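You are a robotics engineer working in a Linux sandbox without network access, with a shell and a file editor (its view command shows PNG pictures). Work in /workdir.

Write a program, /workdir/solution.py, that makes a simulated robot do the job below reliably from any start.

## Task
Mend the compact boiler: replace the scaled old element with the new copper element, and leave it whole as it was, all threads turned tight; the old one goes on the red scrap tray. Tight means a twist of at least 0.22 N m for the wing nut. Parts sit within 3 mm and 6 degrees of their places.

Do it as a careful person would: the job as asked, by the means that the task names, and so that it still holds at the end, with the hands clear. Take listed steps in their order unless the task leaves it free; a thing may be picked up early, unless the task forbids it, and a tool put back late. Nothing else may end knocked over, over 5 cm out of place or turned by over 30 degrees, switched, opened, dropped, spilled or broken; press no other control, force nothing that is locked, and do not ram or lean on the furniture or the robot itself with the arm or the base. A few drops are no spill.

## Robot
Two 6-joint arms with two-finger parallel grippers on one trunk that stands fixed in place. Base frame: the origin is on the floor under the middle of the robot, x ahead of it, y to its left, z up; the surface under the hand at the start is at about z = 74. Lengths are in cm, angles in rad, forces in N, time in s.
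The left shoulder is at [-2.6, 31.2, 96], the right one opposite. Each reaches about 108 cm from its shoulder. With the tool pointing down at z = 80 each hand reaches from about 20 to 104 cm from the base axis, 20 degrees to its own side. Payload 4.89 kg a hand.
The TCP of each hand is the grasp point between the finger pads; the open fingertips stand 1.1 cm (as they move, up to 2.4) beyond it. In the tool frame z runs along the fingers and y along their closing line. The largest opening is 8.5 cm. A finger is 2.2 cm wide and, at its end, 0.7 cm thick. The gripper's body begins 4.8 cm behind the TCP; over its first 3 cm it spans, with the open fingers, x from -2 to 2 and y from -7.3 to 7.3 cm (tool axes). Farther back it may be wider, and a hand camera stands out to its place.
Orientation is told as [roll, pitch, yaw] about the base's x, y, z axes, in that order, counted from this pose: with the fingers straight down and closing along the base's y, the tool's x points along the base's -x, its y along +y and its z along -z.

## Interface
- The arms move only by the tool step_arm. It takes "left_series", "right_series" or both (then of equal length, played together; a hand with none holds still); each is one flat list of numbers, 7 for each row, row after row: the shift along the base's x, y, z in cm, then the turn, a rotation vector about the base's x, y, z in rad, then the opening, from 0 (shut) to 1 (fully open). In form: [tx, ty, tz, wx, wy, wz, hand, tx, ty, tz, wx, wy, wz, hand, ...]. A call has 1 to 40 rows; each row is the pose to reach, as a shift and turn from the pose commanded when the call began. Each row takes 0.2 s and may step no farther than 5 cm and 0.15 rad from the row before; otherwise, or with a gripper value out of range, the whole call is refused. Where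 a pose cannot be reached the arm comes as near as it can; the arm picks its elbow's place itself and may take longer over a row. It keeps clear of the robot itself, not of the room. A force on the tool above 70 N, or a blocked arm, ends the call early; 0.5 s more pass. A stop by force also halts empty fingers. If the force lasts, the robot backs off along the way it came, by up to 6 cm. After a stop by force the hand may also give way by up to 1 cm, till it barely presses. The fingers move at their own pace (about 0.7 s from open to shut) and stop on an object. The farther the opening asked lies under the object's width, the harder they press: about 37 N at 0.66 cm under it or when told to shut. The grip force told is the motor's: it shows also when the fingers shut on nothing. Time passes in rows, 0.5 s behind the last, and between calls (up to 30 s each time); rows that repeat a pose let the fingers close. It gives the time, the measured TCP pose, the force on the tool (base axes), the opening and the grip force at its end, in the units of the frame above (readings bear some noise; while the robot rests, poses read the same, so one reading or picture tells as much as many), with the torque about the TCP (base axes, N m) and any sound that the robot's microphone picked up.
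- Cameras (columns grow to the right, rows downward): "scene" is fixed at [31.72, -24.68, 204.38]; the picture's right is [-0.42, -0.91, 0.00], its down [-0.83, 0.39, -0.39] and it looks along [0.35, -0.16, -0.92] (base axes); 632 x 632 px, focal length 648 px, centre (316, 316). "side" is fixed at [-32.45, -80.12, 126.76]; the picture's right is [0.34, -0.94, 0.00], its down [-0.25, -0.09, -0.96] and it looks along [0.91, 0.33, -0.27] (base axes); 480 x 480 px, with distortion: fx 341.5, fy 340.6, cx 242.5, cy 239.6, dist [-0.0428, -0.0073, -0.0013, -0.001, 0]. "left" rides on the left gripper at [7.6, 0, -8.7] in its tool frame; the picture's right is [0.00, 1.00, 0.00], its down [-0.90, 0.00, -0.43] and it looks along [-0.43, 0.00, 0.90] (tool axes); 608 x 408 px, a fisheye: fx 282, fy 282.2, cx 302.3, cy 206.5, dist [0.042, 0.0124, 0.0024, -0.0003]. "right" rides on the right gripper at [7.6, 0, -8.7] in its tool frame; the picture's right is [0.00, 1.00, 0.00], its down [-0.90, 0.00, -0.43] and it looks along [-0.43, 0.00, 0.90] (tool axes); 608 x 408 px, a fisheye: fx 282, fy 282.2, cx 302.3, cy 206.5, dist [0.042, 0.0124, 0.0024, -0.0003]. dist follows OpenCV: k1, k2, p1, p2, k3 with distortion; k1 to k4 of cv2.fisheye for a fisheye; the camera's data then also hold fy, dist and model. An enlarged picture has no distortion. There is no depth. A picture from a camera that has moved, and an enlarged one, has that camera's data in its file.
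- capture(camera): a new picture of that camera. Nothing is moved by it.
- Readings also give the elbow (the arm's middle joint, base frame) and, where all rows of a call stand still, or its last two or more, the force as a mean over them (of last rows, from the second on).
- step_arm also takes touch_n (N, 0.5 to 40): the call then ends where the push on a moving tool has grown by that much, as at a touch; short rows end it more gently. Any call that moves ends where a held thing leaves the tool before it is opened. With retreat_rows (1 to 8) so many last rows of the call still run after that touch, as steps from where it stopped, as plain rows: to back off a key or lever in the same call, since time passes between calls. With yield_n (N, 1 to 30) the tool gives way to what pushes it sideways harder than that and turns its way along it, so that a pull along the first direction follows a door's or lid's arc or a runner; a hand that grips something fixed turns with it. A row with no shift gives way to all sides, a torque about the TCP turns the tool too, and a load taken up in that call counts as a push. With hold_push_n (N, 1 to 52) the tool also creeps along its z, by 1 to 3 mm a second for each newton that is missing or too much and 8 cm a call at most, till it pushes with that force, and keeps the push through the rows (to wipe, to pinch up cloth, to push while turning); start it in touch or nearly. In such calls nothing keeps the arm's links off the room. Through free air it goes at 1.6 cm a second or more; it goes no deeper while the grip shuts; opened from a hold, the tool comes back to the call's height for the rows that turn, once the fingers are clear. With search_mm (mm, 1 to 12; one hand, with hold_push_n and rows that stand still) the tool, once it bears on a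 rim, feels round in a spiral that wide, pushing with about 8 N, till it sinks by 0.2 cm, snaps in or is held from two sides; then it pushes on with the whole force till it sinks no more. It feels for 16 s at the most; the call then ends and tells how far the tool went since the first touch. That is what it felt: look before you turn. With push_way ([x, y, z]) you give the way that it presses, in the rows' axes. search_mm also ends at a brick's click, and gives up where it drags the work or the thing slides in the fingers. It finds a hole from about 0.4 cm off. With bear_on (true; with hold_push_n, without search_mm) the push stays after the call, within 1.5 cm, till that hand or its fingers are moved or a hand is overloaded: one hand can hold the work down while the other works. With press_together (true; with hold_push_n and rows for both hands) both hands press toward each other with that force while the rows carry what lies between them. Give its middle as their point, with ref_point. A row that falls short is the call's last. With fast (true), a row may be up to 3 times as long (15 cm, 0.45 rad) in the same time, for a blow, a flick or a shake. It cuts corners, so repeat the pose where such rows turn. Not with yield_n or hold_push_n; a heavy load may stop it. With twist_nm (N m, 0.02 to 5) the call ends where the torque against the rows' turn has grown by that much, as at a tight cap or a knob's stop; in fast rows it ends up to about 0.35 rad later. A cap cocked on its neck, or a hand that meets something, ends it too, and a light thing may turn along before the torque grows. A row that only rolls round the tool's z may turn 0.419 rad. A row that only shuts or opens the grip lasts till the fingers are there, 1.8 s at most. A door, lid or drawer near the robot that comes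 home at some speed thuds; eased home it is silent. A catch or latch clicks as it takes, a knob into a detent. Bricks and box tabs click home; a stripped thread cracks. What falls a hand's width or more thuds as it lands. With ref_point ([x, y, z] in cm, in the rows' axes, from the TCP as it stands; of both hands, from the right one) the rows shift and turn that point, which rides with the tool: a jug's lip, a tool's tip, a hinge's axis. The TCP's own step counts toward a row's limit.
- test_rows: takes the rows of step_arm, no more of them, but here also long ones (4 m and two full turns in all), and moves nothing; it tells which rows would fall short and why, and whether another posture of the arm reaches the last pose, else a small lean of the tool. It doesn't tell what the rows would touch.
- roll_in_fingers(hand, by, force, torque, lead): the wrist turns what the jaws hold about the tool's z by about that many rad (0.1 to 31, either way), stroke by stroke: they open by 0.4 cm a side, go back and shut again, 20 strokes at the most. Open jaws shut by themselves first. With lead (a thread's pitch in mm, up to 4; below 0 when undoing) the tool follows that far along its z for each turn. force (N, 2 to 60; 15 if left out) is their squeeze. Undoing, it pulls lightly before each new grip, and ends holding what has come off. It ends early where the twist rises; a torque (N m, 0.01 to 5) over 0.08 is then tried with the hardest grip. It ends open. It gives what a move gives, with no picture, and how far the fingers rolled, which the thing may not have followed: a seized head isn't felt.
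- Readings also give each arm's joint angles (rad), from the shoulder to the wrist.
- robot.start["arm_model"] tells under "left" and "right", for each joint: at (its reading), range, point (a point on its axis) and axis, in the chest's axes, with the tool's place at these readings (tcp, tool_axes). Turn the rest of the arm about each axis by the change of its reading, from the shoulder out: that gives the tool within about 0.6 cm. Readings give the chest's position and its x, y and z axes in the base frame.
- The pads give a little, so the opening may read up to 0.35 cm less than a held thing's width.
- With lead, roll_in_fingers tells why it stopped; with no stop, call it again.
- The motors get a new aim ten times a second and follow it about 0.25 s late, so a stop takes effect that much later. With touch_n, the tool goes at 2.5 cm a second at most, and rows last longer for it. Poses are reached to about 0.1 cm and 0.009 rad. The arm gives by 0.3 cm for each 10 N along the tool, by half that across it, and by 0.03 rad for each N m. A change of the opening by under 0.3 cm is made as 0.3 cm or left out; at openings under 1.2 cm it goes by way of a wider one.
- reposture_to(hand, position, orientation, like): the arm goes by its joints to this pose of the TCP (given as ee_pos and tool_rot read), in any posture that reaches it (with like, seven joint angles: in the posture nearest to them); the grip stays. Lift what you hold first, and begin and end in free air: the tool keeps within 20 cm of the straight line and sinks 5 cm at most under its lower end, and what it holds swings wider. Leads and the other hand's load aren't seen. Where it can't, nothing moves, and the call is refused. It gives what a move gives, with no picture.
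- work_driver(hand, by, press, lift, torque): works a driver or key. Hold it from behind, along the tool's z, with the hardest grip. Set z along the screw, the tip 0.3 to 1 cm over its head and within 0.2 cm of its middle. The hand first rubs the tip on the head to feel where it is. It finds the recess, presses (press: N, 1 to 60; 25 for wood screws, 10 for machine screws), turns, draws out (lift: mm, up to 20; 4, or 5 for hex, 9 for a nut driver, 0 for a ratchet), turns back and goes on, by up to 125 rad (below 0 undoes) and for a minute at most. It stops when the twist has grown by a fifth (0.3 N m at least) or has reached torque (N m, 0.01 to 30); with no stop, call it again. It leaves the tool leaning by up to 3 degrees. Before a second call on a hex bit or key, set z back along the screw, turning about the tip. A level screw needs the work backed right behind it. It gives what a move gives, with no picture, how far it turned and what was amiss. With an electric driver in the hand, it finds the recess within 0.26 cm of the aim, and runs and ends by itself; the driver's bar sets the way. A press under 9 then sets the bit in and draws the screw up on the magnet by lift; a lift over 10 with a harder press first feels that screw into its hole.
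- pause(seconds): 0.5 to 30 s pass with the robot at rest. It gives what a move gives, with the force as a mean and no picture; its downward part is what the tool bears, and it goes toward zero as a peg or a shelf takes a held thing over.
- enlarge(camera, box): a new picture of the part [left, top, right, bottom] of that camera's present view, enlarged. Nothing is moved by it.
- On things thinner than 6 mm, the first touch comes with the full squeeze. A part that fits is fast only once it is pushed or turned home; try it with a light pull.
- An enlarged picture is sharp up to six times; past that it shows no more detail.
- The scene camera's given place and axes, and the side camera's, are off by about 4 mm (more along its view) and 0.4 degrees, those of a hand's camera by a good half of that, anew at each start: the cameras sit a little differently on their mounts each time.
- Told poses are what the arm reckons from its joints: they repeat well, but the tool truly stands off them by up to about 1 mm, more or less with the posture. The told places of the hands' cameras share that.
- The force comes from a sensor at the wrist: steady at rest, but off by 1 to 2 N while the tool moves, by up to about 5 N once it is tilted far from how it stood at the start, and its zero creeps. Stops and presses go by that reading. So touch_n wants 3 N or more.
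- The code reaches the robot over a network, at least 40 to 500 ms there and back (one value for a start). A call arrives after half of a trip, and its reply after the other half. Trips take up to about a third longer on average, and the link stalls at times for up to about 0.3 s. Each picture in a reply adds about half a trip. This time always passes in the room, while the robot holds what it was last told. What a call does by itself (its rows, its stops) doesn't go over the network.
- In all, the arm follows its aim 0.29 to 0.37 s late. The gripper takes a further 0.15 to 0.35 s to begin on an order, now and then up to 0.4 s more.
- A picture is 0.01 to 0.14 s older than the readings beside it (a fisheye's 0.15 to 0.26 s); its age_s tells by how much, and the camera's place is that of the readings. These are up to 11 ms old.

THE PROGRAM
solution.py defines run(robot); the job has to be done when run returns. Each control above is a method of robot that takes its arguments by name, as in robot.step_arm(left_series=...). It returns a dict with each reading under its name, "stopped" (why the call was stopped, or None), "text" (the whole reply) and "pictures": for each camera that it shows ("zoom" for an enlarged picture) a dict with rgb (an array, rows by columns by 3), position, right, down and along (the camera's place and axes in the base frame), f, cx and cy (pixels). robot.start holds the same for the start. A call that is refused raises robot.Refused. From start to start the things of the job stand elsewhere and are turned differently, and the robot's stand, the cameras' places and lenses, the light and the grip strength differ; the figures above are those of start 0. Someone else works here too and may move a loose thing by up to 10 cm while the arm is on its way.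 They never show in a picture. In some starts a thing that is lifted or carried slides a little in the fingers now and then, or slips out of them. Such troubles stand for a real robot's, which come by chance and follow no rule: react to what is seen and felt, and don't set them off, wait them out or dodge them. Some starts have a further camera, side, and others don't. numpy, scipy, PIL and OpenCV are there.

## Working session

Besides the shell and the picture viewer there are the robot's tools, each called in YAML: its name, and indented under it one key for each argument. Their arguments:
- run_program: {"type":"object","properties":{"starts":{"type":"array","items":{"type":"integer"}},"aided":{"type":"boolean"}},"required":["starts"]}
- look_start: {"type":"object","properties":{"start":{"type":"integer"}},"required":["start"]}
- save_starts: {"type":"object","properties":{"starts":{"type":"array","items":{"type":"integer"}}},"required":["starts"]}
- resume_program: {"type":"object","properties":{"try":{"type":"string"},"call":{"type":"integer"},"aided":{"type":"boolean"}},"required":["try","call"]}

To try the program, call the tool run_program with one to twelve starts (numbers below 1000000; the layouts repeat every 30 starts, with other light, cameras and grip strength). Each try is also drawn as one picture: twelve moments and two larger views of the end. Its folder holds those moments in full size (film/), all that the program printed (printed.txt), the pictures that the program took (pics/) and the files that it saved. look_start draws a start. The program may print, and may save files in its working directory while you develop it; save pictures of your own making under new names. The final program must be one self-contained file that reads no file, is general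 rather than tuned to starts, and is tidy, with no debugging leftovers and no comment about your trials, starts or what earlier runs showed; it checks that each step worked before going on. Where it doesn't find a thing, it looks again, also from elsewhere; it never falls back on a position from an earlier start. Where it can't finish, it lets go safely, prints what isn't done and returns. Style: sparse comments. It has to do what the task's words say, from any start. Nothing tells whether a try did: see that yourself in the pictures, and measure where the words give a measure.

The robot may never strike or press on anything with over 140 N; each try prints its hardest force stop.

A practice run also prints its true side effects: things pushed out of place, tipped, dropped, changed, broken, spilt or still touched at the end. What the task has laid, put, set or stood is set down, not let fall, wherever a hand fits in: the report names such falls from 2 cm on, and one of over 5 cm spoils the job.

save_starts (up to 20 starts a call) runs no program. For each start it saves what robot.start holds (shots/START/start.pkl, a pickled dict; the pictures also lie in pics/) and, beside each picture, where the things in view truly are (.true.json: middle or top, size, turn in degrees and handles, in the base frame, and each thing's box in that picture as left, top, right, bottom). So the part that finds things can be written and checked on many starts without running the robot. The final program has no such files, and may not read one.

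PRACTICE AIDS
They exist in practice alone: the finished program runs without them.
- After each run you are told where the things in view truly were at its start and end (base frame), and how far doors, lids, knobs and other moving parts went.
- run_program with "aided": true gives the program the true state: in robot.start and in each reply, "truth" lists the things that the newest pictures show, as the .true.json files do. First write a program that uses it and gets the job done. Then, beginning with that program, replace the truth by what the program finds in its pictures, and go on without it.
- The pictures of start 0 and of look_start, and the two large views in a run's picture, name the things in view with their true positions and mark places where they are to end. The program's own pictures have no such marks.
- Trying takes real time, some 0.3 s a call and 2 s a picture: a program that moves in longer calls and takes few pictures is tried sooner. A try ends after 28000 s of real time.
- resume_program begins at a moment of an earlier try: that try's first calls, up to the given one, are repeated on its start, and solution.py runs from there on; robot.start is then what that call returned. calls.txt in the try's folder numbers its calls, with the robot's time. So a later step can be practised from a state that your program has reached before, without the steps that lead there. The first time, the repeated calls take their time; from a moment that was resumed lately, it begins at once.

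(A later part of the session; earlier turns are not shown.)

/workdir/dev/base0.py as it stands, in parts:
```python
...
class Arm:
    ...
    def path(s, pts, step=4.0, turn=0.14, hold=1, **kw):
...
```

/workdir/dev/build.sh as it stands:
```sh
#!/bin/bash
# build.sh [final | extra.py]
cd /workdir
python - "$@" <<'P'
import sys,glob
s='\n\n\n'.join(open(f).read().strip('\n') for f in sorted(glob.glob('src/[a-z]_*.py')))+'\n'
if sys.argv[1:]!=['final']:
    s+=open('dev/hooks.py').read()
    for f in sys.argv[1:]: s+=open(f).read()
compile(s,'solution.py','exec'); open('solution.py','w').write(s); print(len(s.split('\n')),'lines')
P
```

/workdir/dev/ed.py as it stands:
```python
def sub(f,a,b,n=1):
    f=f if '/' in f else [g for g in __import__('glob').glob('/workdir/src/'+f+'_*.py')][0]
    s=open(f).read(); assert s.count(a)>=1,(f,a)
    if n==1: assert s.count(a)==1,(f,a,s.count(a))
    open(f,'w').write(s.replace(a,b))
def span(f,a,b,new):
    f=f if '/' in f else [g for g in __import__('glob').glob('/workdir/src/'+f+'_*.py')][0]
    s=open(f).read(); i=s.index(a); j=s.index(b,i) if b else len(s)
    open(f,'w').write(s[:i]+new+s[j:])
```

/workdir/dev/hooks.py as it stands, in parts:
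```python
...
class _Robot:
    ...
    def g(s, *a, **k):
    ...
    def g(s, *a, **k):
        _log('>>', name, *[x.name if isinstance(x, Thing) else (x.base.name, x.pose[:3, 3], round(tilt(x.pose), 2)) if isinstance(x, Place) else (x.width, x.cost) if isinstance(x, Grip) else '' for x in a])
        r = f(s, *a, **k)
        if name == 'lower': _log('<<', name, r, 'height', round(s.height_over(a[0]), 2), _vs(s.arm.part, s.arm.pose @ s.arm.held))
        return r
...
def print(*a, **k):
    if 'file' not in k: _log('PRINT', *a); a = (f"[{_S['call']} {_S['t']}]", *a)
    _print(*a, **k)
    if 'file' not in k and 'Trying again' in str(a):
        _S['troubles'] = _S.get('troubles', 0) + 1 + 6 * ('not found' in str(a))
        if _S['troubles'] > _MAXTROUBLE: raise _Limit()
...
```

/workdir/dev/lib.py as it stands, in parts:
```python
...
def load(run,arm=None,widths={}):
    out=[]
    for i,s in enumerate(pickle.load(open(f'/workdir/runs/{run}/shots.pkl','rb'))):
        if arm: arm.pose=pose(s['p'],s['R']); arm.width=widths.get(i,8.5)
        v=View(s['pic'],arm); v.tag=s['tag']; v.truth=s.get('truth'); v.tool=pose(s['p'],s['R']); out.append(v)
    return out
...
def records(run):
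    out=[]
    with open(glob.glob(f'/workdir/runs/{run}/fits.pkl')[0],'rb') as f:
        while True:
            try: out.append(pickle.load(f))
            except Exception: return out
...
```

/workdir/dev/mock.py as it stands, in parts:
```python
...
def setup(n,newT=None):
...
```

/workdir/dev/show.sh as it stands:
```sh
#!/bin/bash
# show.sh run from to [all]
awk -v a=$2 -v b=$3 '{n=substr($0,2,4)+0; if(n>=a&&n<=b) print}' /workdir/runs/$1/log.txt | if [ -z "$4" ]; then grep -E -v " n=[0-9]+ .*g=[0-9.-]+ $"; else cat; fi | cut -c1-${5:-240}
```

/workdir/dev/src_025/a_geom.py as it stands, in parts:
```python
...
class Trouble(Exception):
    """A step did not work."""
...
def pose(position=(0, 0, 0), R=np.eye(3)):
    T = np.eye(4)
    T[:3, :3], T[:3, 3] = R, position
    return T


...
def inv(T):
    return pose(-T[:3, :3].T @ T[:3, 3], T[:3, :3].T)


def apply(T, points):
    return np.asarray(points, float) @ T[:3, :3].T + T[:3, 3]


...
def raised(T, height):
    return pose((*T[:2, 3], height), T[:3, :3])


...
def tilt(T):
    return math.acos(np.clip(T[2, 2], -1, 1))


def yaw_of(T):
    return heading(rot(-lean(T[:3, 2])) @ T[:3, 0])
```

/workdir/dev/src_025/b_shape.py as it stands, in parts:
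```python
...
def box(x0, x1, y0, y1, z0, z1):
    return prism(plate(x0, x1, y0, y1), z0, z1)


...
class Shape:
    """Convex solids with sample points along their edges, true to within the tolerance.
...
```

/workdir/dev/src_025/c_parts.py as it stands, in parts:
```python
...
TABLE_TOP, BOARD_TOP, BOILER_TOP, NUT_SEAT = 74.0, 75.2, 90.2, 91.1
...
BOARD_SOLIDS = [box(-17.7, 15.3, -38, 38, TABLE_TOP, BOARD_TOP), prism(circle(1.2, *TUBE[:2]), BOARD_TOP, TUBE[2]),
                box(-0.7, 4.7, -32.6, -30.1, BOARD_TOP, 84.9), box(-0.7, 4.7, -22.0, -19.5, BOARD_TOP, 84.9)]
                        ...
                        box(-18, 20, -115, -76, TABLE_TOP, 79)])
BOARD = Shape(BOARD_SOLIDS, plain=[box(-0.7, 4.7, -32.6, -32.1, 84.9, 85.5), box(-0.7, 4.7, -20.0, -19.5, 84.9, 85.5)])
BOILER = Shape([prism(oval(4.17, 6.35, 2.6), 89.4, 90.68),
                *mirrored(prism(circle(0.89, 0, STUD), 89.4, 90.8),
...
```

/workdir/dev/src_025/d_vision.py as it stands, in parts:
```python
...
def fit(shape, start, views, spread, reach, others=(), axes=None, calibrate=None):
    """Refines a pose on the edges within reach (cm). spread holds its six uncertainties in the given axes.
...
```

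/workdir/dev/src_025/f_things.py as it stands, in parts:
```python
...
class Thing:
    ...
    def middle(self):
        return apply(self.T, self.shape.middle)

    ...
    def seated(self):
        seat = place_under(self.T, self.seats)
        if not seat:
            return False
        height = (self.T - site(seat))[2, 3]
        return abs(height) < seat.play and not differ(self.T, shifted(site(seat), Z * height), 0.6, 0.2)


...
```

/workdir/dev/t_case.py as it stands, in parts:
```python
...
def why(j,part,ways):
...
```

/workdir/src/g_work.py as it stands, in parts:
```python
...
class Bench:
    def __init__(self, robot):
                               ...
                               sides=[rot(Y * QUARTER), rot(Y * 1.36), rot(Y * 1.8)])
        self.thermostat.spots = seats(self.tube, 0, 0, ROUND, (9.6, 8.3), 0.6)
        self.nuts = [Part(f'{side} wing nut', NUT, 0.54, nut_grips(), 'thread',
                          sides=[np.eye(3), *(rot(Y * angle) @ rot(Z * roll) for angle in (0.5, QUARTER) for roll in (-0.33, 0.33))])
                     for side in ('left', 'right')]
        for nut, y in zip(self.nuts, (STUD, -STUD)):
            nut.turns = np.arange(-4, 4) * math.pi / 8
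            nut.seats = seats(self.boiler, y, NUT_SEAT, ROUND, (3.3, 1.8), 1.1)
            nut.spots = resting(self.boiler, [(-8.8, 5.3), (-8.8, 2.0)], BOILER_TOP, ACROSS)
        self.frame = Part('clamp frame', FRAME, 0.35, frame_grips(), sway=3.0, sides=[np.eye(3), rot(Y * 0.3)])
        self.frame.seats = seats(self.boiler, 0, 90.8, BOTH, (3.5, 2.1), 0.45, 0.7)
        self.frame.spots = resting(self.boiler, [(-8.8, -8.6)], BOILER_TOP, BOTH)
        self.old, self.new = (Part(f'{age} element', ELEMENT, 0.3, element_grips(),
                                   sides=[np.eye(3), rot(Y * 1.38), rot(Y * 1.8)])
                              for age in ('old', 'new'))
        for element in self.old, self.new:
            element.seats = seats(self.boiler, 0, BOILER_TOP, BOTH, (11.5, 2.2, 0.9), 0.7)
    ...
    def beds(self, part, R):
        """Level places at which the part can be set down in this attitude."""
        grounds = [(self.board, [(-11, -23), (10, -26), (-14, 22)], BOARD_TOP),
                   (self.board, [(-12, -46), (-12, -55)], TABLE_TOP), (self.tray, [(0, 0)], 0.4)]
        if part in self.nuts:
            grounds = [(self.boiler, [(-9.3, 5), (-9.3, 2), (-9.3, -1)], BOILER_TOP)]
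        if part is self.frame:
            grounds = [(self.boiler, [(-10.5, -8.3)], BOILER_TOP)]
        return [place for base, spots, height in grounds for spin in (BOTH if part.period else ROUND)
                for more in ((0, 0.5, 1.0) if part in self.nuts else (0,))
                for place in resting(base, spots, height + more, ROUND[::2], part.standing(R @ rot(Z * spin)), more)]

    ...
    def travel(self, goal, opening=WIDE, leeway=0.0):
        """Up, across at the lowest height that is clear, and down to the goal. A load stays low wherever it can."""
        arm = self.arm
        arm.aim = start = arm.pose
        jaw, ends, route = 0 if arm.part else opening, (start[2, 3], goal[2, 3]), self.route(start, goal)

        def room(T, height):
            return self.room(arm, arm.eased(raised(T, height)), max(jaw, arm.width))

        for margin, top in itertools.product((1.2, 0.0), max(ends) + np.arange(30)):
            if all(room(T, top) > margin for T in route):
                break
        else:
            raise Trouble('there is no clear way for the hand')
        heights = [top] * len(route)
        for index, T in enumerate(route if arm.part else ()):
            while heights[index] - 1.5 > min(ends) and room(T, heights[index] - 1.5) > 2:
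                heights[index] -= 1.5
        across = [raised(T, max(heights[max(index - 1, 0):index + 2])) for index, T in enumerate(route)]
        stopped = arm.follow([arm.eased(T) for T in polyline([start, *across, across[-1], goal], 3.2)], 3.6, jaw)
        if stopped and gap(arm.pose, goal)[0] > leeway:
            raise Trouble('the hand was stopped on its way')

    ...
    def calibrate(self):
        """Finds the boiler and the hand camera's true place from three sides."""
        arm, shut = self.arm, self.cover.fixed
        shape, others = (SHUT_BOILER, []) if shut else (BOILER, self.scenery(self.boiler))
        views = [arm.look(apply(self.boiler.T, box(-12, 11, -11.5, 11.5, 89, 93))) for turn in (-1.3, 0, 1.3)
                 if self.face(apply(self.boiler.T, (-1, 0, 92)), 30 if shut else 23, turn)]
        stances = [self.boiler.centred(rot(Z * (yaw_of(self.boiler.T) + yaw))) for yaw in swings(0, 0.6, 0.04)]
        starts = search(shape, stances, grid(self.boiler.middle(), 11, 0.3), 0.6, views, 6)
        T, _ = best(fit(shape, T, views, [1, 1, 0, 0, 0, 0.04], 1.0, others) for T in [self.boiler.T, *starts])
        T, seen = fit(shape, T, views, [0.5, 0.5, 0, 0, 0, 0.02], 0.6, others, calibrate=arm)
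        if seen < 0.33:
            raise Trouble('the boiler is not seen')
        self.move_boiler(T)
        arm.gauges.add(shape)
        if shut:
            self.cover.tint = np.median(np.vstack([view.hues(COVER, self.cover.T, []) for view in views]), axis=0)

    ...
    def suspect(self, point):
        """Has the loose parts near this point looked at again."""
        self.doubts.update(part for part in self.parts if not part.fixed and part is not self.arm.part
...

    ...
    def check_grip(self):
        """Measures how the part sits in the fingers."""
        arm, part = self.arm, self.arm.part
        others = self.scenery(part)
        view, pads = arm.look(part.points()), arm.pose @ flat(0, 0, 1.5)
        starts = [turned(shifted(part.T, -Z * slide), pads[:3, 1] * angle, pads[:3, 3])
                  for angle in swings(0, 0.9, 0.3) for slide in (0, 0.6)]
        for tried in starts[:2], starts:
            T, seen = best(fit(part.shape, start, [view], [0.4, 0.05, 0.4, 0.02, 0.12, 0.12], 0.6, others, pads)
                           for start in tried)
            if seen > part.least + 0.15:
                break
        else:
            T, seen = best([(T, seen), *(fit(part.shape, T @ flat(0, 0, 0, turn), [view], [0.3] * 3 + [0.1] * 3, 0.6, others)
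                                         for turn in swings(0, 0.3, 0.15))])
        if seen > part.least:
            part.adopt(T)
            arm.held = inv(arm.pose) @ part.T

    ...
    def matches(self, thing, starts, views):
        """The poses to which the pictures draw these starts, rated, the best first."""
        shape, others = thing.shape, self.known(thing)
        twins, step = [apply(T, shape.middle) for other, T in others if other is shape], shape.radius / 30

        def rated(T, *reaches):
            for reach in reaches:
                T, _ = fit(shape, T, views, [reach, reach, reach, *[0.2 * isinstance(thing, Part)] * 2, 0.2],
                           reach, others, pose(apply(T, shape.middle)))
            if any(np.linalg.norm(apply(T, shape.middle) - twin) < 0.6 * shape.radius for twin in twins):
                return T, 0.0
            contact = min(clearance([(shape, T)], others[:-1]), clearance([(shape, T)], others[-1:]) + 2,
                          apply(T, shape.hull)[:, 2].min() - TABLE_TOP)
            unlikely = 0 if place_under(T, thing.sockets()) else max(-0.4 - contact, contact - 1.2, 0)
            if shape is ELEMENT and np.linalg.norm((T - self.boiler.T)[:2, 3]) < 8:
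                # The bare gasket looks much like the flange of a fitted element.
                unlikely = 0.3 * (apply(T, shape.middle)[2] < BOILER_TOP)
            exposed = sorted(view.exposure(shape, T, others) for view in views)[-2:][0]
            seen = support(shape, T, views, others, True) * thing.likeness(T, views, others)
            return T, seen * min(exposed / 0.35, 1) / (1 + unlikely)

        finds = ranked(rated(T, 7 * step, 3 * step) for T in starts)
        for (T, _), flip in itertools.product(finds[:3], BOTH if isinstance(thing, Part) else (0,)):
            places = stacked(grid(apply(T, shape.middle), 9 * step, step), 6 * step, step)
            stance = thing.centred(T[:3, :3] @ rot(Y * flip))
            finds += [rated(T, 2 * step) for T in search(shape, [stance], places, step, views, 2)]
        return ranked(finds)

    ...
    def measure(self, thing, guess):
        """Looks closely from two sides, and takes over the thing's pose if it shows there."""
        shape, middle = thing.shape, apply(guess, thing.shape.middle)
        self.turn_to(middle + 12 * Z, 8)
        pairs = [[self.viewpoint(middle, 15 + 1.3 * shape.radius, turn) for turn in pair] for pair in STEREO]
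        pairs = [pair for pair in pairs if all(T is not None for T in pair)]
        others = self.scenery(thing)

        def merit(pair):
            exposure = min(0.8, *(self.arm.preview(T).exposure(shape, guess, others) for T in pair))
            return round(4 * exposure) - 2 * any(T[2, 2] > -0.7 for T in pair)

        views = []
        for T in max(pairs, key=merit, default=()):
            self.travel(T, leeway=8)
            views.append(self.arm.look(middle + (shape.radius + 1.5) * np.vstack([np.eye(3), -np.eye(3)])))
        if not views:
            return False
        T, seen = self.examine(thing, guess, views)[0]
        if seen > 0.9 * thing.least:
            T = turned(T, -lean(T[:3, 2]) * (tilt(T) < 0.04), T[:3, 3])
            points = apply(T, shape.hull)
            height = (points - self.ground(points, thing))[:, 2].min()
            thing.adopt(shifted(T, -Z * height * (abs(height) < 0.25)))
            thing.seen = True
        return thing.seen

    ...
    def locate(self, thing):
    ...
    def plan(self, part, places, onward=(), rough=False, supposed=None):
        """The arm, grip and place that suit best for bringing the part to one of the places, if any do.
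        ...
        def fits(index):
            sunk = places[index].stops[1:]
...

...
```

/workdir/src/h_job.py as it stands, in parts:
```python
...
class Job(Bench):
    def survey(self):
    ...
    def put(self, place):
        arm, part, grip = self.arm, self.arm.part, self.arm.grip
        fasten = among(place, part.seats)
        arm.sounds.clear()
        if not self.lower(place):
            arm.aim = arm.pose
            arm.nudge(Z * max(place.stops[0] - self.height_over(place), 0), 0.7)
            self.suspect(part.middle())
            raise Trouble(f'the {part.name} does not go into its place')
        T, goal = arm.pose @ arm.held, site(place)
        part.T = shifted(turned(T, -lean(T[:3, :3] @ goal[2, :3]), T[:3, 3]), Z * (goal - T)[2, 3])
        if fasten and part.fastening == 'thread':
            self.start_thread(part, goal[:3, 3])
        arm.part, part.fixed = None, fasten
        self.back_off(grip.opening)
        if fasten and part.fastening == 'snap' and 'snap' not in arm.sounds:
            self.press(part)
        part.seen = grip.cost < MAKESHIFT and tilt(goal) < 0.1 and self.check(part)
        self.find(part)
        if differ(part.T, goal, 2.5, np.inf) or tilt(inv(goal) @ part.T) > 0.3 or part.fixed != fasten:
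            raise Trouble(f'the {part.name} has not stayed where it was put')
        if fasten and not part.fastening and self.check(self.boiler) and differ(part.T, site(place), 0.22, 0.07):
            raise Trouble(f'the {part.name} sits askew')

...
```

```bash
cd /workdir && dev/show.sh 027_start186 160 175 all 260; dev/show.sh 027_start186 176 356 "" 200 | grep -v -E "check(_grip)? new|check boiler" | head -60
```

```text
[ 160  514.9] check old element: seen 0.55 at [-0.09 26.34 84.79] yaw -60.1 moved [-0.09 -0.19  0.  ] ERR [-0.07 -0.1   0.1 ] yaw -0.2 tilt 0.0/1 
[ 160  514.9] PRINT MOVE boiler [-7.48  1.03  0.  ]
[ 160  514.9] >> pick new element (2.16, 0.15)
[ 161  519.2]    l n=22  p=[ 2.25  7.06 95.58] r=[ 0.04 -0.09 -0.94] f=[-0.8 12.6 -4.4] tz=-0.09 w=3.4 g=0.0 stops so far: 1, the hardest at 87 N | stopped in row 10 (left hand): the force on the tool passed its limit at 87 N (the readings are from after the s
[ 161  519.2] PRINT Trying again: the hand was stopped on its way.
[ 162  521.9]    l n=5 {'touch_n': 10} p=[ 1.91  7.19 99.73] r=[ 0.03 -0.1  -0.95] f=[-0.3  1.1 -0.7] tz=-0.02 w=3.31 g=0.2 stops so far: 1, the hardest at 87 N
[ 162  521.9] >> pick new element (2.16, 0.15)
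[ 163  526.5]    l n=18  p=[  5.96 -24.71  91.54] r=[-0.14 -0.46 -0.74] f=[-0.4  0.4  0.4] tz=0.02 w=3.31 g=0.1 stops so far: 1, the hardest at 87 N
[ 164  526.5] check new element: seen 0.44 at [  7.06 -27.5   84.59] yaw 17.3 moved [ 0.38 -0.21  0.  ] ERR [0.21 0.01 0.12] yaw 0.2 tilt 7.4/8 
[ 165  528.3]    l n=2  p=[  6.7  -25.59  90.2 ] r=[-0.15 -0.46 -0.78] f=[ 0.   0.3 -0.3] tz=0.0 w=3.31 g=0.1 stops so far: 1, the hardest at 87 N
[ 166  530.0]    l n=4 {'touch_n': 6} p=[  6.99 -26.33  88.72] r=[-0.15 -0.45 -0.79] f=[-0.4  0.6  0.8] tz=0.0 w=3.31 g=0.1 stops so far: 1, the hardest at 87 N
[ 167  531.3]    l n=2 {'touch_n': 6} p=[  6.98 -26.73  88.06] r=[-0.14 -0.46 -0.79] f=[-0.8  0.2  0.1] tz=0.05 w=3.31 g=0.1 stops so far: 1, the hardest at 87 N
[ 168  532.8]    l n=1  p=[  6.99 -26.73  88.05] r=[-0.14 -0.46 -0.79] f=[-0.5  0.6  0. ] tz=0.04 w=2.21 g=46.7 stops so far: 1, the hardest at 87 N
[ 169  535.5]    l n=9  p=[  7.02 -26.69  91.02] r=[-0.14 -0.46 -0.79] f=[-0.3 -0.7 -2.8] tz=0.02 w=2.16 g=47.1 stops so far: 1, the hardest at 87 N
[ 169  535.5] >> put ('boiler', array([ 0. ,  0. , 90.2]), 0.0)
[ 169  535.5] >> lower ('boiler', array([ 0. ,  0. , 90.2]), 0.0)
[ 170  540.8]    l n=21  p=[ -7.7    1.69 105.24] r=[-0.01 -0.45 -0.9 ] f=[-0.1  0.  -1.8] tz=0.0 w=2.16 g=47.3 stops so far: 1, the hardest at 87 N
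[ 171  540.8] check_grip new element: seen 0.63 at [ -7.38   1.23 101.69] yaw 14.2 moved [-0.    0.11 -0.07] ERR [-0.01  0.1   0.1 ] yaw 0.1 tilt 2.1/2 
[ 172  540.8] check boiler: seen 0.14 at [-7.43  1.31  0.  ] yaw 14.6 moved [-0.09  0.19  0.  ] ERR [-9.44 -0.08 -0.1 ] yaw 18.5 tilt 0.0/2 
[ 172  540.8] PRINT Trying again: the boiler is not where it was.
[ 172  540.8] >> locate boiler
[ 173  545.4]    l n=13  p=[-10.49 -12.06 109.68] r=[ 0.    0.   -1.57] f=[-1.1  0.9 -3.1] tz=0.0 w=2.16 g=46.4 stops so far: 1, the hardest at 87 N
[ 175  549.6]    l n=15  p=[  1.47  -3.81 106.97] r=[ 0.   -0.1  -0.28] f=[-0.2  0.8 -2.7] tz=0.0 w=2.16 g=46.8 stops so far: 1, the hardest at 87 N
[ 177  553.8]    l n=15  p=[  0.2   10.85 109.62] r=[0.01 0.   1.02] f=[-0.8  0.4 -3.5] tz=-0.01 w=2.16 g=46.7 stops so far: 1, the hardest at 87 N
[ 178  553.8] calibrate boiler: seen 0.40 at [0.66 0.03 0.  ] yaw -4.4 moved [8.1  0.17 0.  ] ERR [-1.27 -0.   -0.1 ] yaw -0.5 tilt 0.0/2 [-0.34  0.11  0.42  0.41  0.04 -0.12]
[ 179  562.2]    l n=22  p=[ -6.96 -36.35 103.34] r=[-0.01 -0.4  -0.64] f=[ 0.4  0.5 -1.7] tz=-0.03 w=2.16 g=47.2 stops so far: 1, the hardest at 87 N
[ 180  562.2] check tube hidden
[ 181  568.8]    l n=26  p=[ -1.55  22.27 103.56] r=[ 0.   -0.    0.04] f=[-0.8  0.9 -3.1] tz=0.01 w=2.16 g=46.6 stops so far: 1, the hardest at 87 N
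[ 182  568.8] check cover: seen 0.75 at [-15.61  23.94  75.2 ] yaw 0.1 moved [0.31 0.04 0.  ] ERR [ 0.17  0.04 -0.03] yaw -0.0 tilt 0.0/0 
[ 183  573.0]    l n=13  p=[ -5.28  -1.61 109.2 ] r=[-0.    0.   -0.29] f=[-0.3  0.2 -3. ] tz=0.0 w=2.16 g=46.7 stops so far: 1, the hardest at 87 N
[ 184  573.0] check left wing nut: seen 0.15 at [-16.96   4.47  90.2 ] yaw -93.5 moved [0.1  0.36 0.  ] ERR [-9.27 -1.8  -0.15] yaw 2.3 tilt 0.0/2 
[ 185  576.2]    l n=6  p=[ -4.63  -5.3  109.13] r=[-0.    0.   -0.33] f=[ 0.   1.7 -3.5] tz=-0.01 w=2.16 g=46.8 stops so far: 1, the hardest at 87 N
[ 186  576.2] check right wing nut: seen 0.15 at [-16.69   0.87  90.2 ] yaw -92.8 moved [-0.41 -0.12  0.  ] ERR [-8.84 -3.22  0.25] yaw 3.0 tilt 0.0/115 
[ 187  579.9]    l n=8  p=[ -3.01 -16.86 108.1 ] r=[ 0.   -0.   -0.44] f=[-1.3  0.5 -3.1] tz=0.02 w=2.16 g=47.2 stops so far: 1, the hardest at 87 N
[ 188  579.9] check clamp frame: seen 0.15 at [-13.82  -8.7   90.2 ] yaw 6.8 moved [-0.2   0.73  0.  ] ERR [-4.74 -0.83 -0.01] yaw 10.6 tilt 0.0/2 
[ 188  579.9] >> locate clamp frame
[ 189  584.9]    l n=18  p=[-23.66 -20.32 107.21] r=[-0.    0.   -2.15] f=[ 0.   0.6 -3.3] tz=0.03 w=2.16 g=46.4 stops so far: 1, the hardest at 87 N
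[ 191  589.8]    l n=18  p=[ -3.8  -16.36 108.61] r=[ 0.01 -0.1  -0.45] f=[-0.5  0.  -3.3] tz=0.0 w=2.16 g=46.3 stops so far: 1, the hardest at 87 N
[ 193  594.6]    l n=18  p=[ -6.96   3.67 107.21] r=[-0.    0.    1.26] f=[-0.8  1.1 -1.9] tz=0.02 w=2.16 g=46.5 stops so far: 1, the hardest at 87 N
[ 194  594.6] scan clamp frame cpu 18 0.43 [-8.87 -8.66 90.38] t0.10 | 0.43 [-8.87 -8.66 90.38] t0.10 | 0.27 [-8.8  -7.31 90.32] t0.08 | 0.25 [-8.85 -7.36 90.67] t0.13 ERR [ 0.15 -0.04 -0.52] yaw 0.2 
[ 195  630.8]    l n=25  p=[ -8.74 -21.9  108.38] r=[ 0.  -0.  -1.4] f=[-0.7  1.  -3.4] tz=0.0 w=2.16 g=46.4 stops so far: 1, the hardest at 87 N
[ 197  636.1]    l n=20  p=[  3.05  -2.97 108.34] r=[-0.   0.   0.6] f=[-0.4  0.6 -3.7] tz=0.0 w=2.16 g=46.6 stops so far: 1, the hardest at 87 N
[ 198  636.1] measure clamp frame cpu 6 0.52 [-8.91 -8.45 90.7 ] t0.04 | 0.52 [-8.91 -8.45 90.7 ] t0.04 | 0.52 [-8.91 -8.45 90.7 ] t0.04 | 0.41 [-8.91 -8.66 89.99] t0.08 ERR [ 0.07  0.17 -0.2 ] yaw 0.
[ 198  636.1] >> locate left wing nut
[ 199  650.5]    l n=24  p=[-25.17  -8.28 107.06] r=[ 0.    0.   -1.98] f=[-0.3  0.8 -3.3] tz=0.03 w=2.16 g=46.7 stops so far: 1, the hardest at 87 N
[ 201  655.3]    l n=18  p=[ -6.14  -1.17 108.44] r=[-0.   -0.1  -0.29] f=[-0.2  1.2 -3. ] tz=-0.01 w=2.16 g=46.7 stops so far: 1, the hardest at 87 N
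[ 203  660.1]    l n=18  p=[-12.52  18.11 107.04] r=[0.01 0.01 1.41] f=[-0.5  0.3 -3.5] tz=0.01 w=2.16 g=46.9 stops so far: 1, the hardest at 87 N
[ 204  660.1] scan left wing nut cpu 7 0.46 [-7.32  4.84 90.41] t0.10 | 0.46 [-7.37  4.9  90.64] t0.01 | 0.46 [-7.34  4.85 90.47] t0.12 | 0.46 [-7.39  4.91 90.68] t0.01 ERR [ 0.2   0.04 -0.99] yaw 1.2
[ 205  696.5]    l n=26  p=[ -8.11  -6.52 108.1 ] r=[ 0.16 -0.12 -1.23] f=[ 0.3  1.2 -2.5] tz=-0.03 w=2.16 g=47.1 stops so far: 1, the hardest at 87 N
[ 207  701.7]    l n=20  p=[ -0.02  13.54 108.06] r=[-0.16 -0.1   0.79] f=[ 0.3  0.5 -2.2] tz=-0.02 w=2.16 g=46.6 stops so far: 1, the hardest at 87 N
[ 208  701.7] measure left wing nut cpu 3 0.52 [-7.39  4.84 90.43] t0.01 | 0.52 [-7.39  4.84 90.43] t0.01 | 0.52 [-7.39  4.84 90.43] t0.01 | 0.52 [-7.39  4.84 90.44] t0.01 ERR [ 0.14  0.03 -0.97] yaw 
[ 208  701.7] >> locate right wing nut
[ 209  715.4]    l n=28  p=[-24.4  -10.39 104.05] r=[ 0.    0.   -2.03] f=[-0.1  0.8 -3.4] tz=0.0 w=2.16 g=46.9 stops so far: 1, the hardest at 87 N
[ 211  720.3]    l n=18  p=[ -3.25  -6.06 107.96] r=[-0.   -0.   -0.34] f=[-0.5  0.2 -3.7] tz=-0.01 w=2.16 g=47.6 stops so far: 1, the hardest at 87 N
[ 213  725.1]    l n=18  p=[-11.    14.75 107.91] r=[-0.    0.    1.37] f=[-0.1  1.2 -2.6] tz=-0.01 w=2.16 g=46.8 stops so far: 1, the hardest at 87 N
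[ 214  725.1] scan right wing nut cpu 7 0.51 [-7.33  2.72 90.21] t2.07 | 0.51 [-7.33  2.72 90.21] t2.07 | 0.51 [-7.33  2.72 90.21] t2.07 | 0.51 [-7.33  2.71 90.2 ] t2.08 ERR [ 0.12  0.05 -0.79] yaw -2
[ 215  761.5]    l n=26  p=[ -8.46  -8.6  107.91] r=[ 0.17 -0.11 -1.25] f=[-0.5  1.2 -2.3] tz=-0.03 w=2.16 g=47.1 stops so far: 1, the hardest at 87 N
[ 217  767.3]    l n=22  p=[  4.34  10.53 112.62] r=[-0.    0.    0.75] f=[-0.2  1.7 -3.2] tz=-0.01 w=2.16 g=46.6 stops so far: 1, the hardest at 87 N
[ 218  767.3] measure right wing nut cpu 3 0.40 [-7.5   2.77 90.35] t1.97 | 0.38 [-7.35  2.77 90.76] t1.82 | 0.37 [-7.58  2.74 90.08] t1.97 | 0.36 [-7.37  2.76 90.68] t1.82 ERR [-0.06  0.07 -0.65] yaw
[ 219  780.2]    l n=28  p=[-21.22 -20.39 103.9 ] r=[ 0.    0.   -2.13] f=[ 0.   1.3 -2.9] tz=0.0 w=2.16 g=47.1 stops so far: 1, the hardest at 87 N
[ 221  785.2]    l n=18  p=[ -1.97 -16.85 109.07] r=[-0.   -0.1  -0.45] f=[ 0.2  0.8 -3. ] tz=-0.04 w=2.16 g=46.4 stops so far: 1, the hardest at 87 N
[ 223  790.0]    l n=18  p=[ -5.37   3.15 107.76] r=[0.01 0.   1.26] f=[-0.7  0.8 -3.6] tz=0.02 w=2.16 g=46.9 stops so far: 1, the hardest at 87 N
[ 224  790.0] scan right wing nut cpu 7 0.25 [-11.78 -11.45  78.62] t2.09 | 0.24 [-11.24 -11.96  75.61] t1.57 | 0.24 [-11.56 -11.45  78.73] t2.09 | 0.24 [-11.72 -11.42  78.36] t2.05 ERR [ -2.1  -14.63
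[ 225  826.8]    l n=28  p=[-18.52  -2.1  111.19] r=[-0.    0.   -1.84] f=[-0.9  1.1 -3. ] tz=-0.01 w=2.16 g=46.7 stops so far: 1, the hardest at 87 N
[ 227  831.7]    l n=18  p=[ -0.35   8.33 108.66] r=[ 0.   -0.1  -0.14] f=[ 0.1  0.8 -2.2] tz=-0.01 w=2.16 g=46.7 stops so far: 1, the hardest at 87 N
[ 229  836.6]    l n=18  p=[ -9.66  25.73 103.36] r=[-0.   -0.    1.55] f=[ 0.1  1.4 -2.6] tz=0.01 w=2.16 g=46.6 stops so far: 1, the hardest at 87 N
[ 230  836.6] scan right wing nut cpu 6 0.58 [-7.29  2.47 90.14] t2.01 | 0.57 [-7.29  2.47 90.14] t2.01 | 0.57 [-7.29  2.47 90.14] t2.01 | 0.57 [-7.29  2.47 90.14] t2.01 ERR [ 0.2  -0.19 -0.86] yaw -5
[ 231  873.2]    l n=27  p=[ -5.08 -11.43 112.69] r=[ 0.    0.   -1.25] f=[-0.2  1.3 -3.3] tz=-0.01 w=2.16 g=46.4 stops so far: 1, the hardest at 87 N
[ 233  879.0]    l n=20  p=[  4.5   10.27 112.56] r=[0.   0.   0.75] f=[-0.6  0.5 -3.3] tz=-0.01 w=2.16 g=46.9 stops so far: 1, the hardest at 87 N
[ 234  879.0] measure right wing nut cpu 3 0.54 [-7.5   2.7  90.03] t2.06 | 0.54 [-7.5   2.7  90.03] t2.06 | 0.54 [-7.5   2.7  90.03] t2.06 | 0.54 [-7.5   2.7  90.03] t2.06 ERR [-0.05  0.01 -0.97] yaw
[ 234  879.0] >> put ('boiler', array([ 0. ,  0. , 90.2]), 0.0)
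[ 234  879.0] >> lower ('boiler', array([ 0. ,  0. , 90.2]), 0.0)
[ 235  890.4]    l n=24  p=[  0.37   0.7  105.3 ] r=[ 0.02 -0.48 -1.24] f=[ 0.1  1.  -2.4] tz=-0.02 w=2.16 g=46.7 stops so far: 1, the hardest at 87 N
[ 238  895.9]    l n=18 {'touch_n': 5} p=[ 0.32  0.47 96.76] r=[ 0.   -0.45 -1.25] f=[-0.1  1.1 -3.2] tz=-0.03 w=2.16 g=47.1 stops so far: 1, the hardest at 87 N
[ 239  897.2]    l n=2 {'touch_n': 5} p=[ 0.29  0.52 96.2 ] r=[ 0.01 -0.44 -1.26] f=[-0.2  0.7 -3.5] tz=0.0 w=2.16 g=46.6 stops so far: 1, the hardest at 87 N
[ 242  899.4]    l n=2 {'touch_n': 5} p=[ 0.37  0.47 95.43] r=[ 0.01 -0.44 -1.26] f=[ 0.1  0.2 -3.4] tz=-0.01 w=2.16 g=46.8 stops so far: 1, the hardest at 87 N
[ 243  900.7]    l n=2 {'touch_n': 5} p=[ 0.27  0.39 94.84] r=[ 0.   -0.45 -1.26] f=[ 0.   1.4 -3.3] tz=-0.03 w=2.16 g=47.3 stops so far: 1, the hardest at 87 N
[ 244  902.5]    l n=7 {'touch_n': 3.5} p=[ 0.27  0.39 94.34] r=[ 0.   -0.44 -1.26] f=[ 0.4  0.8 -2.1] tz=-0.04 w=2.16 g=46.9 stops so far: 1, the hardest at 87 N | stopped in row 5 (left hand): the f
[ 244  902.5] << lower True height 0.4 ERR [ 0.18 -0.19 -0.1 ] yaw 0.1 tilt 0.3/0
[ 245  904.0]    l n=1  p=[ 0.26  0.39 94.35] r=[ 0.   -0.44 -1.26] f=[-0.2  1.1 -0.5] tz=-0.01 w=3.31 g=0.0 stops so far: 1, the hardest at 87 N
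[ 246  906.7]    l n=6 {'touch_n': 10} p=[-0.01  2.13 97.96] r=[ 0.   -0.44 -1.26] f=[ 0.2  0.6 -0.8] tz=-0.05 w=3.31 g=0.0 stops so far: 1, the hardest at 87 N
[ 248  906.7] PRINT Trying again: the new element sits askew.
[ 249  910.4]    l n=6 {'touch_n': 10} p=[ -0.24   3.85 101.54] r=[ 0.   -0.44 -1.26] f=[-0.2  1.2 -0.5] tz=-0.02 w=3.31 g=0.1 stops so far: 1, the hardest at 87 N
```

```bash
cd /workdir && cat dev/t_case.py; cat dev/resume.py; cat dev/lib.py; cat dev/x_until.py
```

```text
"""t_case.py run layout : replays the planner on the last measured pose of a run"""
import sys,time; sys.path.insert(0,'dev')
import mock; from mock import *
def state(run,n):
    r=[r for r in records(run) if r['kind']=='measure'][-1]
    j,B=setup(n); j.survey(); j.locate(j.new); part=[p for p in j.parts if p.name==r['name']][0]
    order=[j.cover,j.thermostat,*j.nuts,j.frame,j.old,j.new]
    for p in order[:order.index(part)]:
        p.T=site(j.scrap[0] if p is j.old else p.spots[2*(p is j.nuts[1])]); p.fixed=False
    part.T,part.fixed=B@inv(r['board'])@r['T'],False
    return j,part
def why(j,part,ways):
    oth=j.scenery(part); C=collections.defaultdict(list)
    for arm in j.arms:
        for g in ways:
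            T=part.T@g.pose; p=arm.posture(T); h=arm.posture(shifted(T,3*Z)); l=math.acos(-T[2,2])
            if l>1.62: continue
            k='spin' if not p.free else 'reach' if h.slack<0 else 'low' if min(x[2] for x in p.joints)<79 else None
            if not k:
                b=arm.body(T,g.opening,False); cs=[(clearance(b,[o],0.8),i) for i,o in enumerate([(part.shape,part.T),*oth])]
                k='ok' if j.way_out(arm,T,g.opening,[(part.shape,part.T),*oth])[0]>0.03 else 'out' if min(cs)[0]>0.03 else f'hit{min(cs)[1]}'
            C[arm.side,round(g.width,1),k].append(round(l,2))
    for k,v in sorted(C.items()): print(k,len(v),min(v),max(v))
if __name__=='__main__':
    j,part=state(sys.argv[1],int(sys.argv[2])); print(inv(j.board.T)@part.T)
    why(j,part,part.grips)
    try: j.bring(part,part.seats)
    except Trouble as e: print(e)
"""resume.py run call layout side 'step name' [unseen part names] -> dev/x_res.py"""
import sys; sys.path.insert(0,'dev')
from lib import *
run,call,n,side,step,*unseen=sys.argv[1:]
R=[r for r in records(run) if r['call']<=int(call) and r['kind'] in('check','calibrate','measure','check_grip')]
P={r['name']:r['T'].round(5).tolist() for r in R}; st=pickle.load(open(f'shots/{n}/start.pkl','rb'))
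open('dev/x_res.py','w').write(f'''
_P={P!r}
_MODEL={ {k:dict(point=np.array(v['point']).tolist()) for k,v in st['arm_model'].items() if k in('left','right')}!r}
_run2=run
def run(robot):
    s=robot.start; s.setdefault('arm_model',_MODEL)
    s['pictures']={{c:robot.capture(camera=c)['pictures'][c] for c in('left','right')}}; _S['pic']=1
    _run2(robot)
_steps=Job.steps
def _restore(s):
    s.board.T=s.boiler.T=np.array(_P['boiler']); s.move_boiler(s.boiler.T); s.tray.T=s.board.T@flat(0,26.5,BOARD_TOP)
    s.new.T=s.board.T@flat(2,-26,84.4)
    for p in s.cover,*s.nuts,s.frame,s.old,s.thermostat: p.T=site(p.seats[0])
    for p in *s.parts,s.tray,s.tube:
        if p.name in _P: p.T=np.array(_P[p.name])
    for p in s.parts: p.seen=p.name not in {unseen!r}; p.fixed=p.seen and p.seated()
    s.arm=s.arms[{side=="right"}]; s.arm.set_jaw(WIDE)
def steps(s):
    yield 'restore',_restore,s
    yield from itertools.dropwhile(lambda x:x[0]!={step!r},_steps(s))
Job.steps=steps
''')
import glob,os,pickle
import numpy as np
np.set_printoptions(precision=3, suppress=True, linewidth=170)
for _f in sorted(glob.glob('/workdir/src/[a-z]_*.py')):
    exec(compile(open(_f).read(),_f,'exec'),globals())
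class FakeArm:
    def __init__(s): s.mount=np.zeros(6); s.width=8.5; s.pose=np.eye(4); s.part=None
def load(run,arm=None,widths={}):
    out=[]
    for i,s in enumerate(pickle.load(open(f'/workdir/runs/{run}/shots.pkl','rb'))):
        if arm: arm.pose=pose(s['p'],s['R']); arm.width=widths.get(i,8.5)
        v=View(s['pic'],arm); v.tag=s['tag']; v.truth=s.get('truth'); v.tool=pose(s['p'],s['R']); out.append(v)
    return out
def overlay(view,items,others=(),up=1.0,gamma=0.6):
    im=(255*(view.rgb/255.)**gamma).astype(np.uint8)
    im=cv2.resize(im,None,fx=up,fy=up,interpolation=cv2.INTER_CUBIC)
    for k,(shape,T) in enumerate(items):
        idx=view.visible(shape,T,[o for j,o in enumerate(items) if j!=k]+list(others))
        if not len(idx): continue
        px,n=view.normals(apply(T,shape.points[idx]),shape.ways[idx]@T[:3,:3].T)
        tr=view.match(px,n,max(1,0.035*view.scale(apply(T,shape.middle))))[1]
        for p,nn,t in zip(px,n,tr):
            p=(p+.5)*up-.5; d=np.array([nn[1],-nn[0]])*2
            cv2.line(im,tuple(((p-d)*16).astype(int).tolist()),tuple(((p+d)*16).astype(int).tolist()),(0,255,0) if t>0.4 else (255,0,255),1,cv2.LINE_AA,4)
    return im
def show(ims,cols,path='/tmp/a.png'):
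    h=max(i.shape[0] for i in ims); w=max(i.shape[1] for i in ims)
    W=np.zeros((h*((len(ims)+cols-1)//cols),w*cols,3),np.uint8)
    for j,im in enumerate(ims): W[j//cols*h:j//cols*h+im.shape[0],j%cols*w:j%cols*w+im.shape[1]]=im
    cv2.imwrite(path,W[...,::-1])
def records(run):
    out=[]
    with open(glob.glob(f'/workdir/runs/{run}/fits.pkl')[0],'rb') as f:
        while True:
            try: out.append(pickle.load(f))
            except Exception: return out
def views_of(r,run=None):
    vs=[]
    for v in r['views']:
        a=FakeArm(); a.pose=v['tool']; a.width=v['width']; a.mount=v['mount']; L=v['lens']
        rgb=cv2.imdecode(L['rgb'],1) if L['rgb'] is not None else cv2.imread(sorted([f for f in glob.glob(f"/workdir/runs/{run}/pics/*.png") if '/000_' not in f],key=lambda f:int(os.path.basename(f).split('_')[0]))[v['call']])[...,::-1]
        vs.append(View(dict(L,rgb=rgb),a))
    return vs,[(globals()[n],T) for n,T in r['others']]

_stepsu = Job.steps
def _su(s): yield from itertools.takewhile(lambda x: x[0] != _UNTIL, _stepsu(s))
Job.steps = _su
```

```bash
cd /workdir && cat > dev/t_at.py <<'P'
"""t_at.py run call layout : the believed state at that call, in the mock"""
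import sys,time; sys.path.insert(0,'dev')
from t_case import *
def at(run,call,n):
    R=[r for r in records(run) if r['call']<=call and r['kind'] in('check','calibrate','measure','check_grip') and r['seen']>0.3]
    P={r['name']:r['T'] for r in R}
    j,B=setup(n); j.survey(); j.locate(j.new)
    j.board.T=R[-1]['board']
    for p in *j.parts,j.tray,j.tube,j.boiler:
        if p.name in P: p.T=P[p.name]
    for p in j.parts: p.fixed=p.seated()
    return j
if __name__=='__main__':
    j=at(sys.argv[1],int(sys.argv[2]),int(sys.argv[3])); part=[p for p in j.parts if p.name==sys.argv[4]][0]
    for p in j.parts: print(p.name,(inv(j.board.T)@p.T)[:3,3],round(yaw_of(inv(j.board.T)@p.T),2),p.fixed)
    why(j,part,[g for g in part.grips if g.cost<0.3])
    print(j.plan(part,part.seats))
P
OMP_NUM_THREADS=1 python dev/t_at.py 027_start182 301 2 "left wing nut"
```

```text
cover [-16.149  23.997  75.2  ] 0.01 False
thermostat [-10.01  -32.884  83.6  ] 0.01 False
left wing nut [-8.823  5.484 90.252] 1.6 False
right wing nut [-8.666  2.1   90.49 ] -1.56 False
clamp frame [ 0.093  0.025 90.8  ] 0.0 True
old element [-0.27  26.696 84.793] -1.04 False
new element [ 0.166  0.081 90.2  ] 0.01 True
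('left', 1.5, 'hit6') 4 0.0 0.2
('left', 1.5, 'ok') 1 0.2 0.2
('left', 1.5, 'spin') 5 0.0 0.2
('right', 1.5, 'hit6') 8 0.0 0.2
('right', 1.5, 'ok') 2 0.2 0.2
Way(arm=<lib.Arm object at 0x7f4c7ca68a50>, grip=Grip(pose=array([[-0.   ,  1.   ,  0.   , -0.   ],
       [ 0.98 ,  0.   , -0.199,  0.398],
       [-0.199,  0.   , -0.98 ,  2.761],
       [ 0.   ,  0.   ,  0.   ,  1.   ]]), width=1.47, opening=2.8, cost=0.0), place=Place(base=<lib.Thing object at 0x7f4c68a7aad0>, pose=array([[-0.259, -0.966,  0.   ,  0.   ],
       [ 0.966, -0.259,  0.   ,  7.8  ],
       [ 0.   ,  0.   ,  1.   , 91.1  ],
       [ 0.   ,  0.   ,  0.   ,  1.   ]]), stops=(3.3, 1.8), play=1.1, cost=0.0))
```

```bash
cd /workdir && PYTHONPATH=dev python - <<'P'
from ed import *
sub('c',"""BOARD = Shape(BOARD_SOLIDS, plain=[box(-0.7, 4.7, -32.6, -32.1, 84.9, 85.5), box(-0.7, 4.7, -20.0, -19.5, 84.9, 85.5)])
""","""BOARD = Shape(BOARD_SOLIDS, plain=[box(-0.7, 4.7, -32.6, -32.1, 84.9, 85.5), box(-0.7, 4.7, -20.0, -19.5, 84.9, 85.5),
                                   box(-17.7, 15.3, -38, 38, 70, BOARD_TOP)])
""")
sub('g',"""        twins, step = [apply(T, shape.middle) for other, T in others if other is shape], shape.radius / 30

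        def rated(T, *reaches):
            for reach in reaches:
                T, _ = fit(shape, T, views, [reach, reach, reach, *[0.2 * isinstance(thing, Part)] * 2, 0.2],
                           reach, others, pose(apply(T, shape.middle)))
""","""        twins, step = [apply(T, shape.middle) for other, T in others if other is shape], shape.radius / 30
        tumbles = thing in self.parts

        def rated(T, *reaches):
            T = T if tumbles else raised(T, thing.T[2, 3])
            for reach in reaches:
                spread = [reach, reach, reach * tumbles, 0.2 * tumbles, 0.2 * tumbles, 0.2]
                T, _ = fit(shape, T, views, spread, reach, others, pose(apply(T, shape.middle)))
""")
sub('g',"BOTH if isinstance(thing, Part) else (0,)","BOTH if tumbles else (0,)")
sub('h',"""            self.suspect(part.middle())
            raise Trouble(f'the {part.name} does not go into its place')
""","""            self.suspect(part.middle())
            place.base.seen = place.base is self.board
            raise Trouble(f'the {part.name} does not go into its place')
""")
sub('g',"for slide in (0, 0.6)]","for slide in (0, 0.6, 1.2, 1.8)]")
sub('g',"itertools.product((1.2, 0.0), max(ends) + np.arange(30))","itertools.product((1.2, 0.0) if arm.part else (2.9, 1.2, 0.0), max(ends) + np.arange(30))")
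sub('g',"[(-8.8, 5.3), (-8.8, 2.0)]","[(-8.8, 5.9), (-8.8, 2.0)]")
sub('g',"[(-9.3, 5), (-9.3, 2), (-9.3, -1)]","[(-9.3, y) for y in (6, 2, -2, -6)]")
sub('g',"(abs(height) < 0.25)","(abs(height) < (0.25 if tilt(T) > 0.04 else 0.4))")
sub('g',"0.6, others, calibrate=arm)","0.6, others, calibrate=None if arm.part else arm)")
P
dev/build.sh && OMP_NUM_THREADS=1 timeout 560 python dev/mock.py 0 15 2>&1 | grep -E "ok|Error|rror|fail|nut" | awk '{print}' | cut -c1-130 | grep -v "lean 0.00 spin.*lean 0.00" | head -70; dev/show.sh 027_start184 130 150 "" 200;  dev/show.sh 027_start181 186 199 "" 200
```

```text
1859 lines
   ok sim 540s cpu 3.7s
FileNotFoundError: [Errno 2] No such file or directory: '/workdir/shots/15/start.pkl'
[ 142  523.9] >> put ('boiler', array([-8.8,  2. , 90.2]), 0.0)
[ 142  523.9] >> lower ('boiler', array([-8.8,  2. , 90.2]), 0.0)
[ 144  526.6] check_grip right wing nut: seen 0.61 at [-7.77  2.07 92.89] yaw -90.5 moved [0.9  0.08 0.15] ERR [ 0.32  0.2  -0.27] yaw -0.5 tilt 36.8/1 
[ 145  526.6] check boiler: seen 0.54 at [0.23 0.06 0.  ] yaw 0.7 moved [0.11 0.08 0.  ] ERR [-1.06  0.16  0.3 ] yaw 0.7 tilt 0.0/0 
[ 145  526.6] PRINT Trying again: the right wing nut has shifted against its place.
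[ 145  526.6] >> put ('boiler', array([-8.8,  2. , 90.2]), 0.0)
[ 145  526.6] >> lower ('boiler', array([-8.8,  2. , 90.2]), 0.0)
[ 147  530.9] check_grip right wing nut: seen 0.79 at [-9.27  1.94 93.24] yaw -89.4 moved [-0.67 -0.    0.55] ERR [ 0.07  0.1  -0.01] yaw -0.4 tilt 36.3/37 
[ 148  530.9] check boiler: seen 0.48 at [ 0.27 -0.05  0.  ] yaw 0.3 moved [ 0.03 -0.11  0.  ] ERR [-1.03  0.05  0.3 ] yaw 0.4 tilt 0.0/0 
[ 148  530.9] PRINT Trying again: the right wing nut has shifted against its place.
[ 148  530.9] >> put ('boiler', array([-8.8,  2. , 90.2]), 0.0)
[ 148  530.9] >> lower ('boiler', array([-8.8,  2. , 90.2]), 0.0)
[ 150  534.8] check_grip right wing nut: seen 0.79 at [-8.54  1.87 92.75] yaw -89.4 moved [-0.01  0.01  0.06] ERR [0.08 0.12 0.11] yaw -0.4 tilt 0.4/1 
[ 187  667.7] check_grip old element: seen 0.63 at [ 0.2  26.48 87.41] yaw -150.5 moved [ 0.08 -0.06  0.09] ERR [ 0.01 -0.07  0.21] yaw -0.3 tilt 0.2/0 
[ 188  667.7] check scrap tray: seen 0.79 at [ 0.15 26.49 75.2 ] yaw -0.2 moved [ 0.03 -0.02  0.  ] ERR [-0.02 -0.06  0.  ] yaw 0.0 tilt 0.0/0 
[ 190  673.2]    l n=8 {'touch_n': 3.5} p=[ 0.06 26.49 87.88] r=[ 0.   -0.01 -1.77] f=[ 0.6 -0.3 -2.3] tz=0.0 w=2.04 g=42.2 stopped in row 6 (left hand): the force on the tool changed by as much as wa
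[ 190  673.2] << lower True height 0.14 ERR [ 0.07 -0.08  0.23] yaw 0.2 tilt 0.3/0
[ 193  677.6] check old element: seen 0.49 at [ 0.02 26.7  84.79] yaw -150.5 moved [-0.12  0.21  0.  ] ERR [-0.06  0.04  0.1 ] yaw -0.3 tilt 0.0/1 
[ 193  677.6] >> pick new element (2.16, 0.15)
[ 195  684.3] check new element: seen 0.11 at [  7.57 -27.13  84.45] yaw 16.6 moved [ 0.26 -0.35  0.  ] ERR [-1.15  1.5   1.66] yaw 0.8 tilt 0.0/72 
[ 195  684.3] PRINT Trying again: the new element is not where it was.
[ 196  687.9] >> locate new element
```

```bash
cd /workdir && cat > dev/trace.py <<'P'
import sys,pickle,numpy as np
np.set_printoptions(precision=1,suppress=True)
d=sys.argv[1]; f=open('runs/'+d+'/fits.pkl','rb'); last=None
while True:
    try: r=pickle.load(f)
    except EOFError: break
    for t in r['truth'] or []:
        if sys.argv[2] in t['name'] and 'centre' in t:
            p=np.array(t['centre'])
            if last is None or np.linalg.norm(p-last)>0.3: print(f"after {c if last is not None else 0} @{r['call']} {p} {t['yaw']} {t.get('tilt')}")
            last=p; c=r['call']
P
python dev/trace.py 027_start181 "new copper"; tail -12 dev/mock.py
```

```text
after 0 @9 [96.5 -5.8 81.2] 107.0 1
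after 193 @195 [97.9 -7.6 79.7] 109.0 72
after 215 @222 [ 78.2 -25.9  79.3] 92.0 79
after 222 @232 [ 78.1 -25.9  76.9] 94.0 78
after 238 @245 [76.  -2.7 83.7] 92.0 0
after 245 @255 [76.1 -2.4 81.2] 92.0 1
after 262 @269 [87.8 20.5 98.5] 92.0 1
after 270 @273 [87.9 20.6 89.1] 93.0 0
after 274 @280 [87.9 20.5 87.1] 94.0 0
    R.capture=lambda camera:{'pictures':R.start['pictures']}
    lib.search=lambda *a:[B]; lib.fit=lambda s,T,*a,**k:(T,0.7)
    return j,B
def dry(n,newT=None):
    j,B=setup(n,newT); t0=time.time(); print('layout',n,'new at',(inv(B)@j.newT)[:3,3])
    for name,step,*a in j.steps():
        try: step(*a)
        except Trouble as e: print('   FAIL',name,e); return False
    print(f'   ok sim {j.robot.t:.0f}s cpu {time.time()-t0:.1f}s'); return True
VERB=True
if __name__=='__main__':
    for n in map(int,sys.argv[1:]): dry(n)
```

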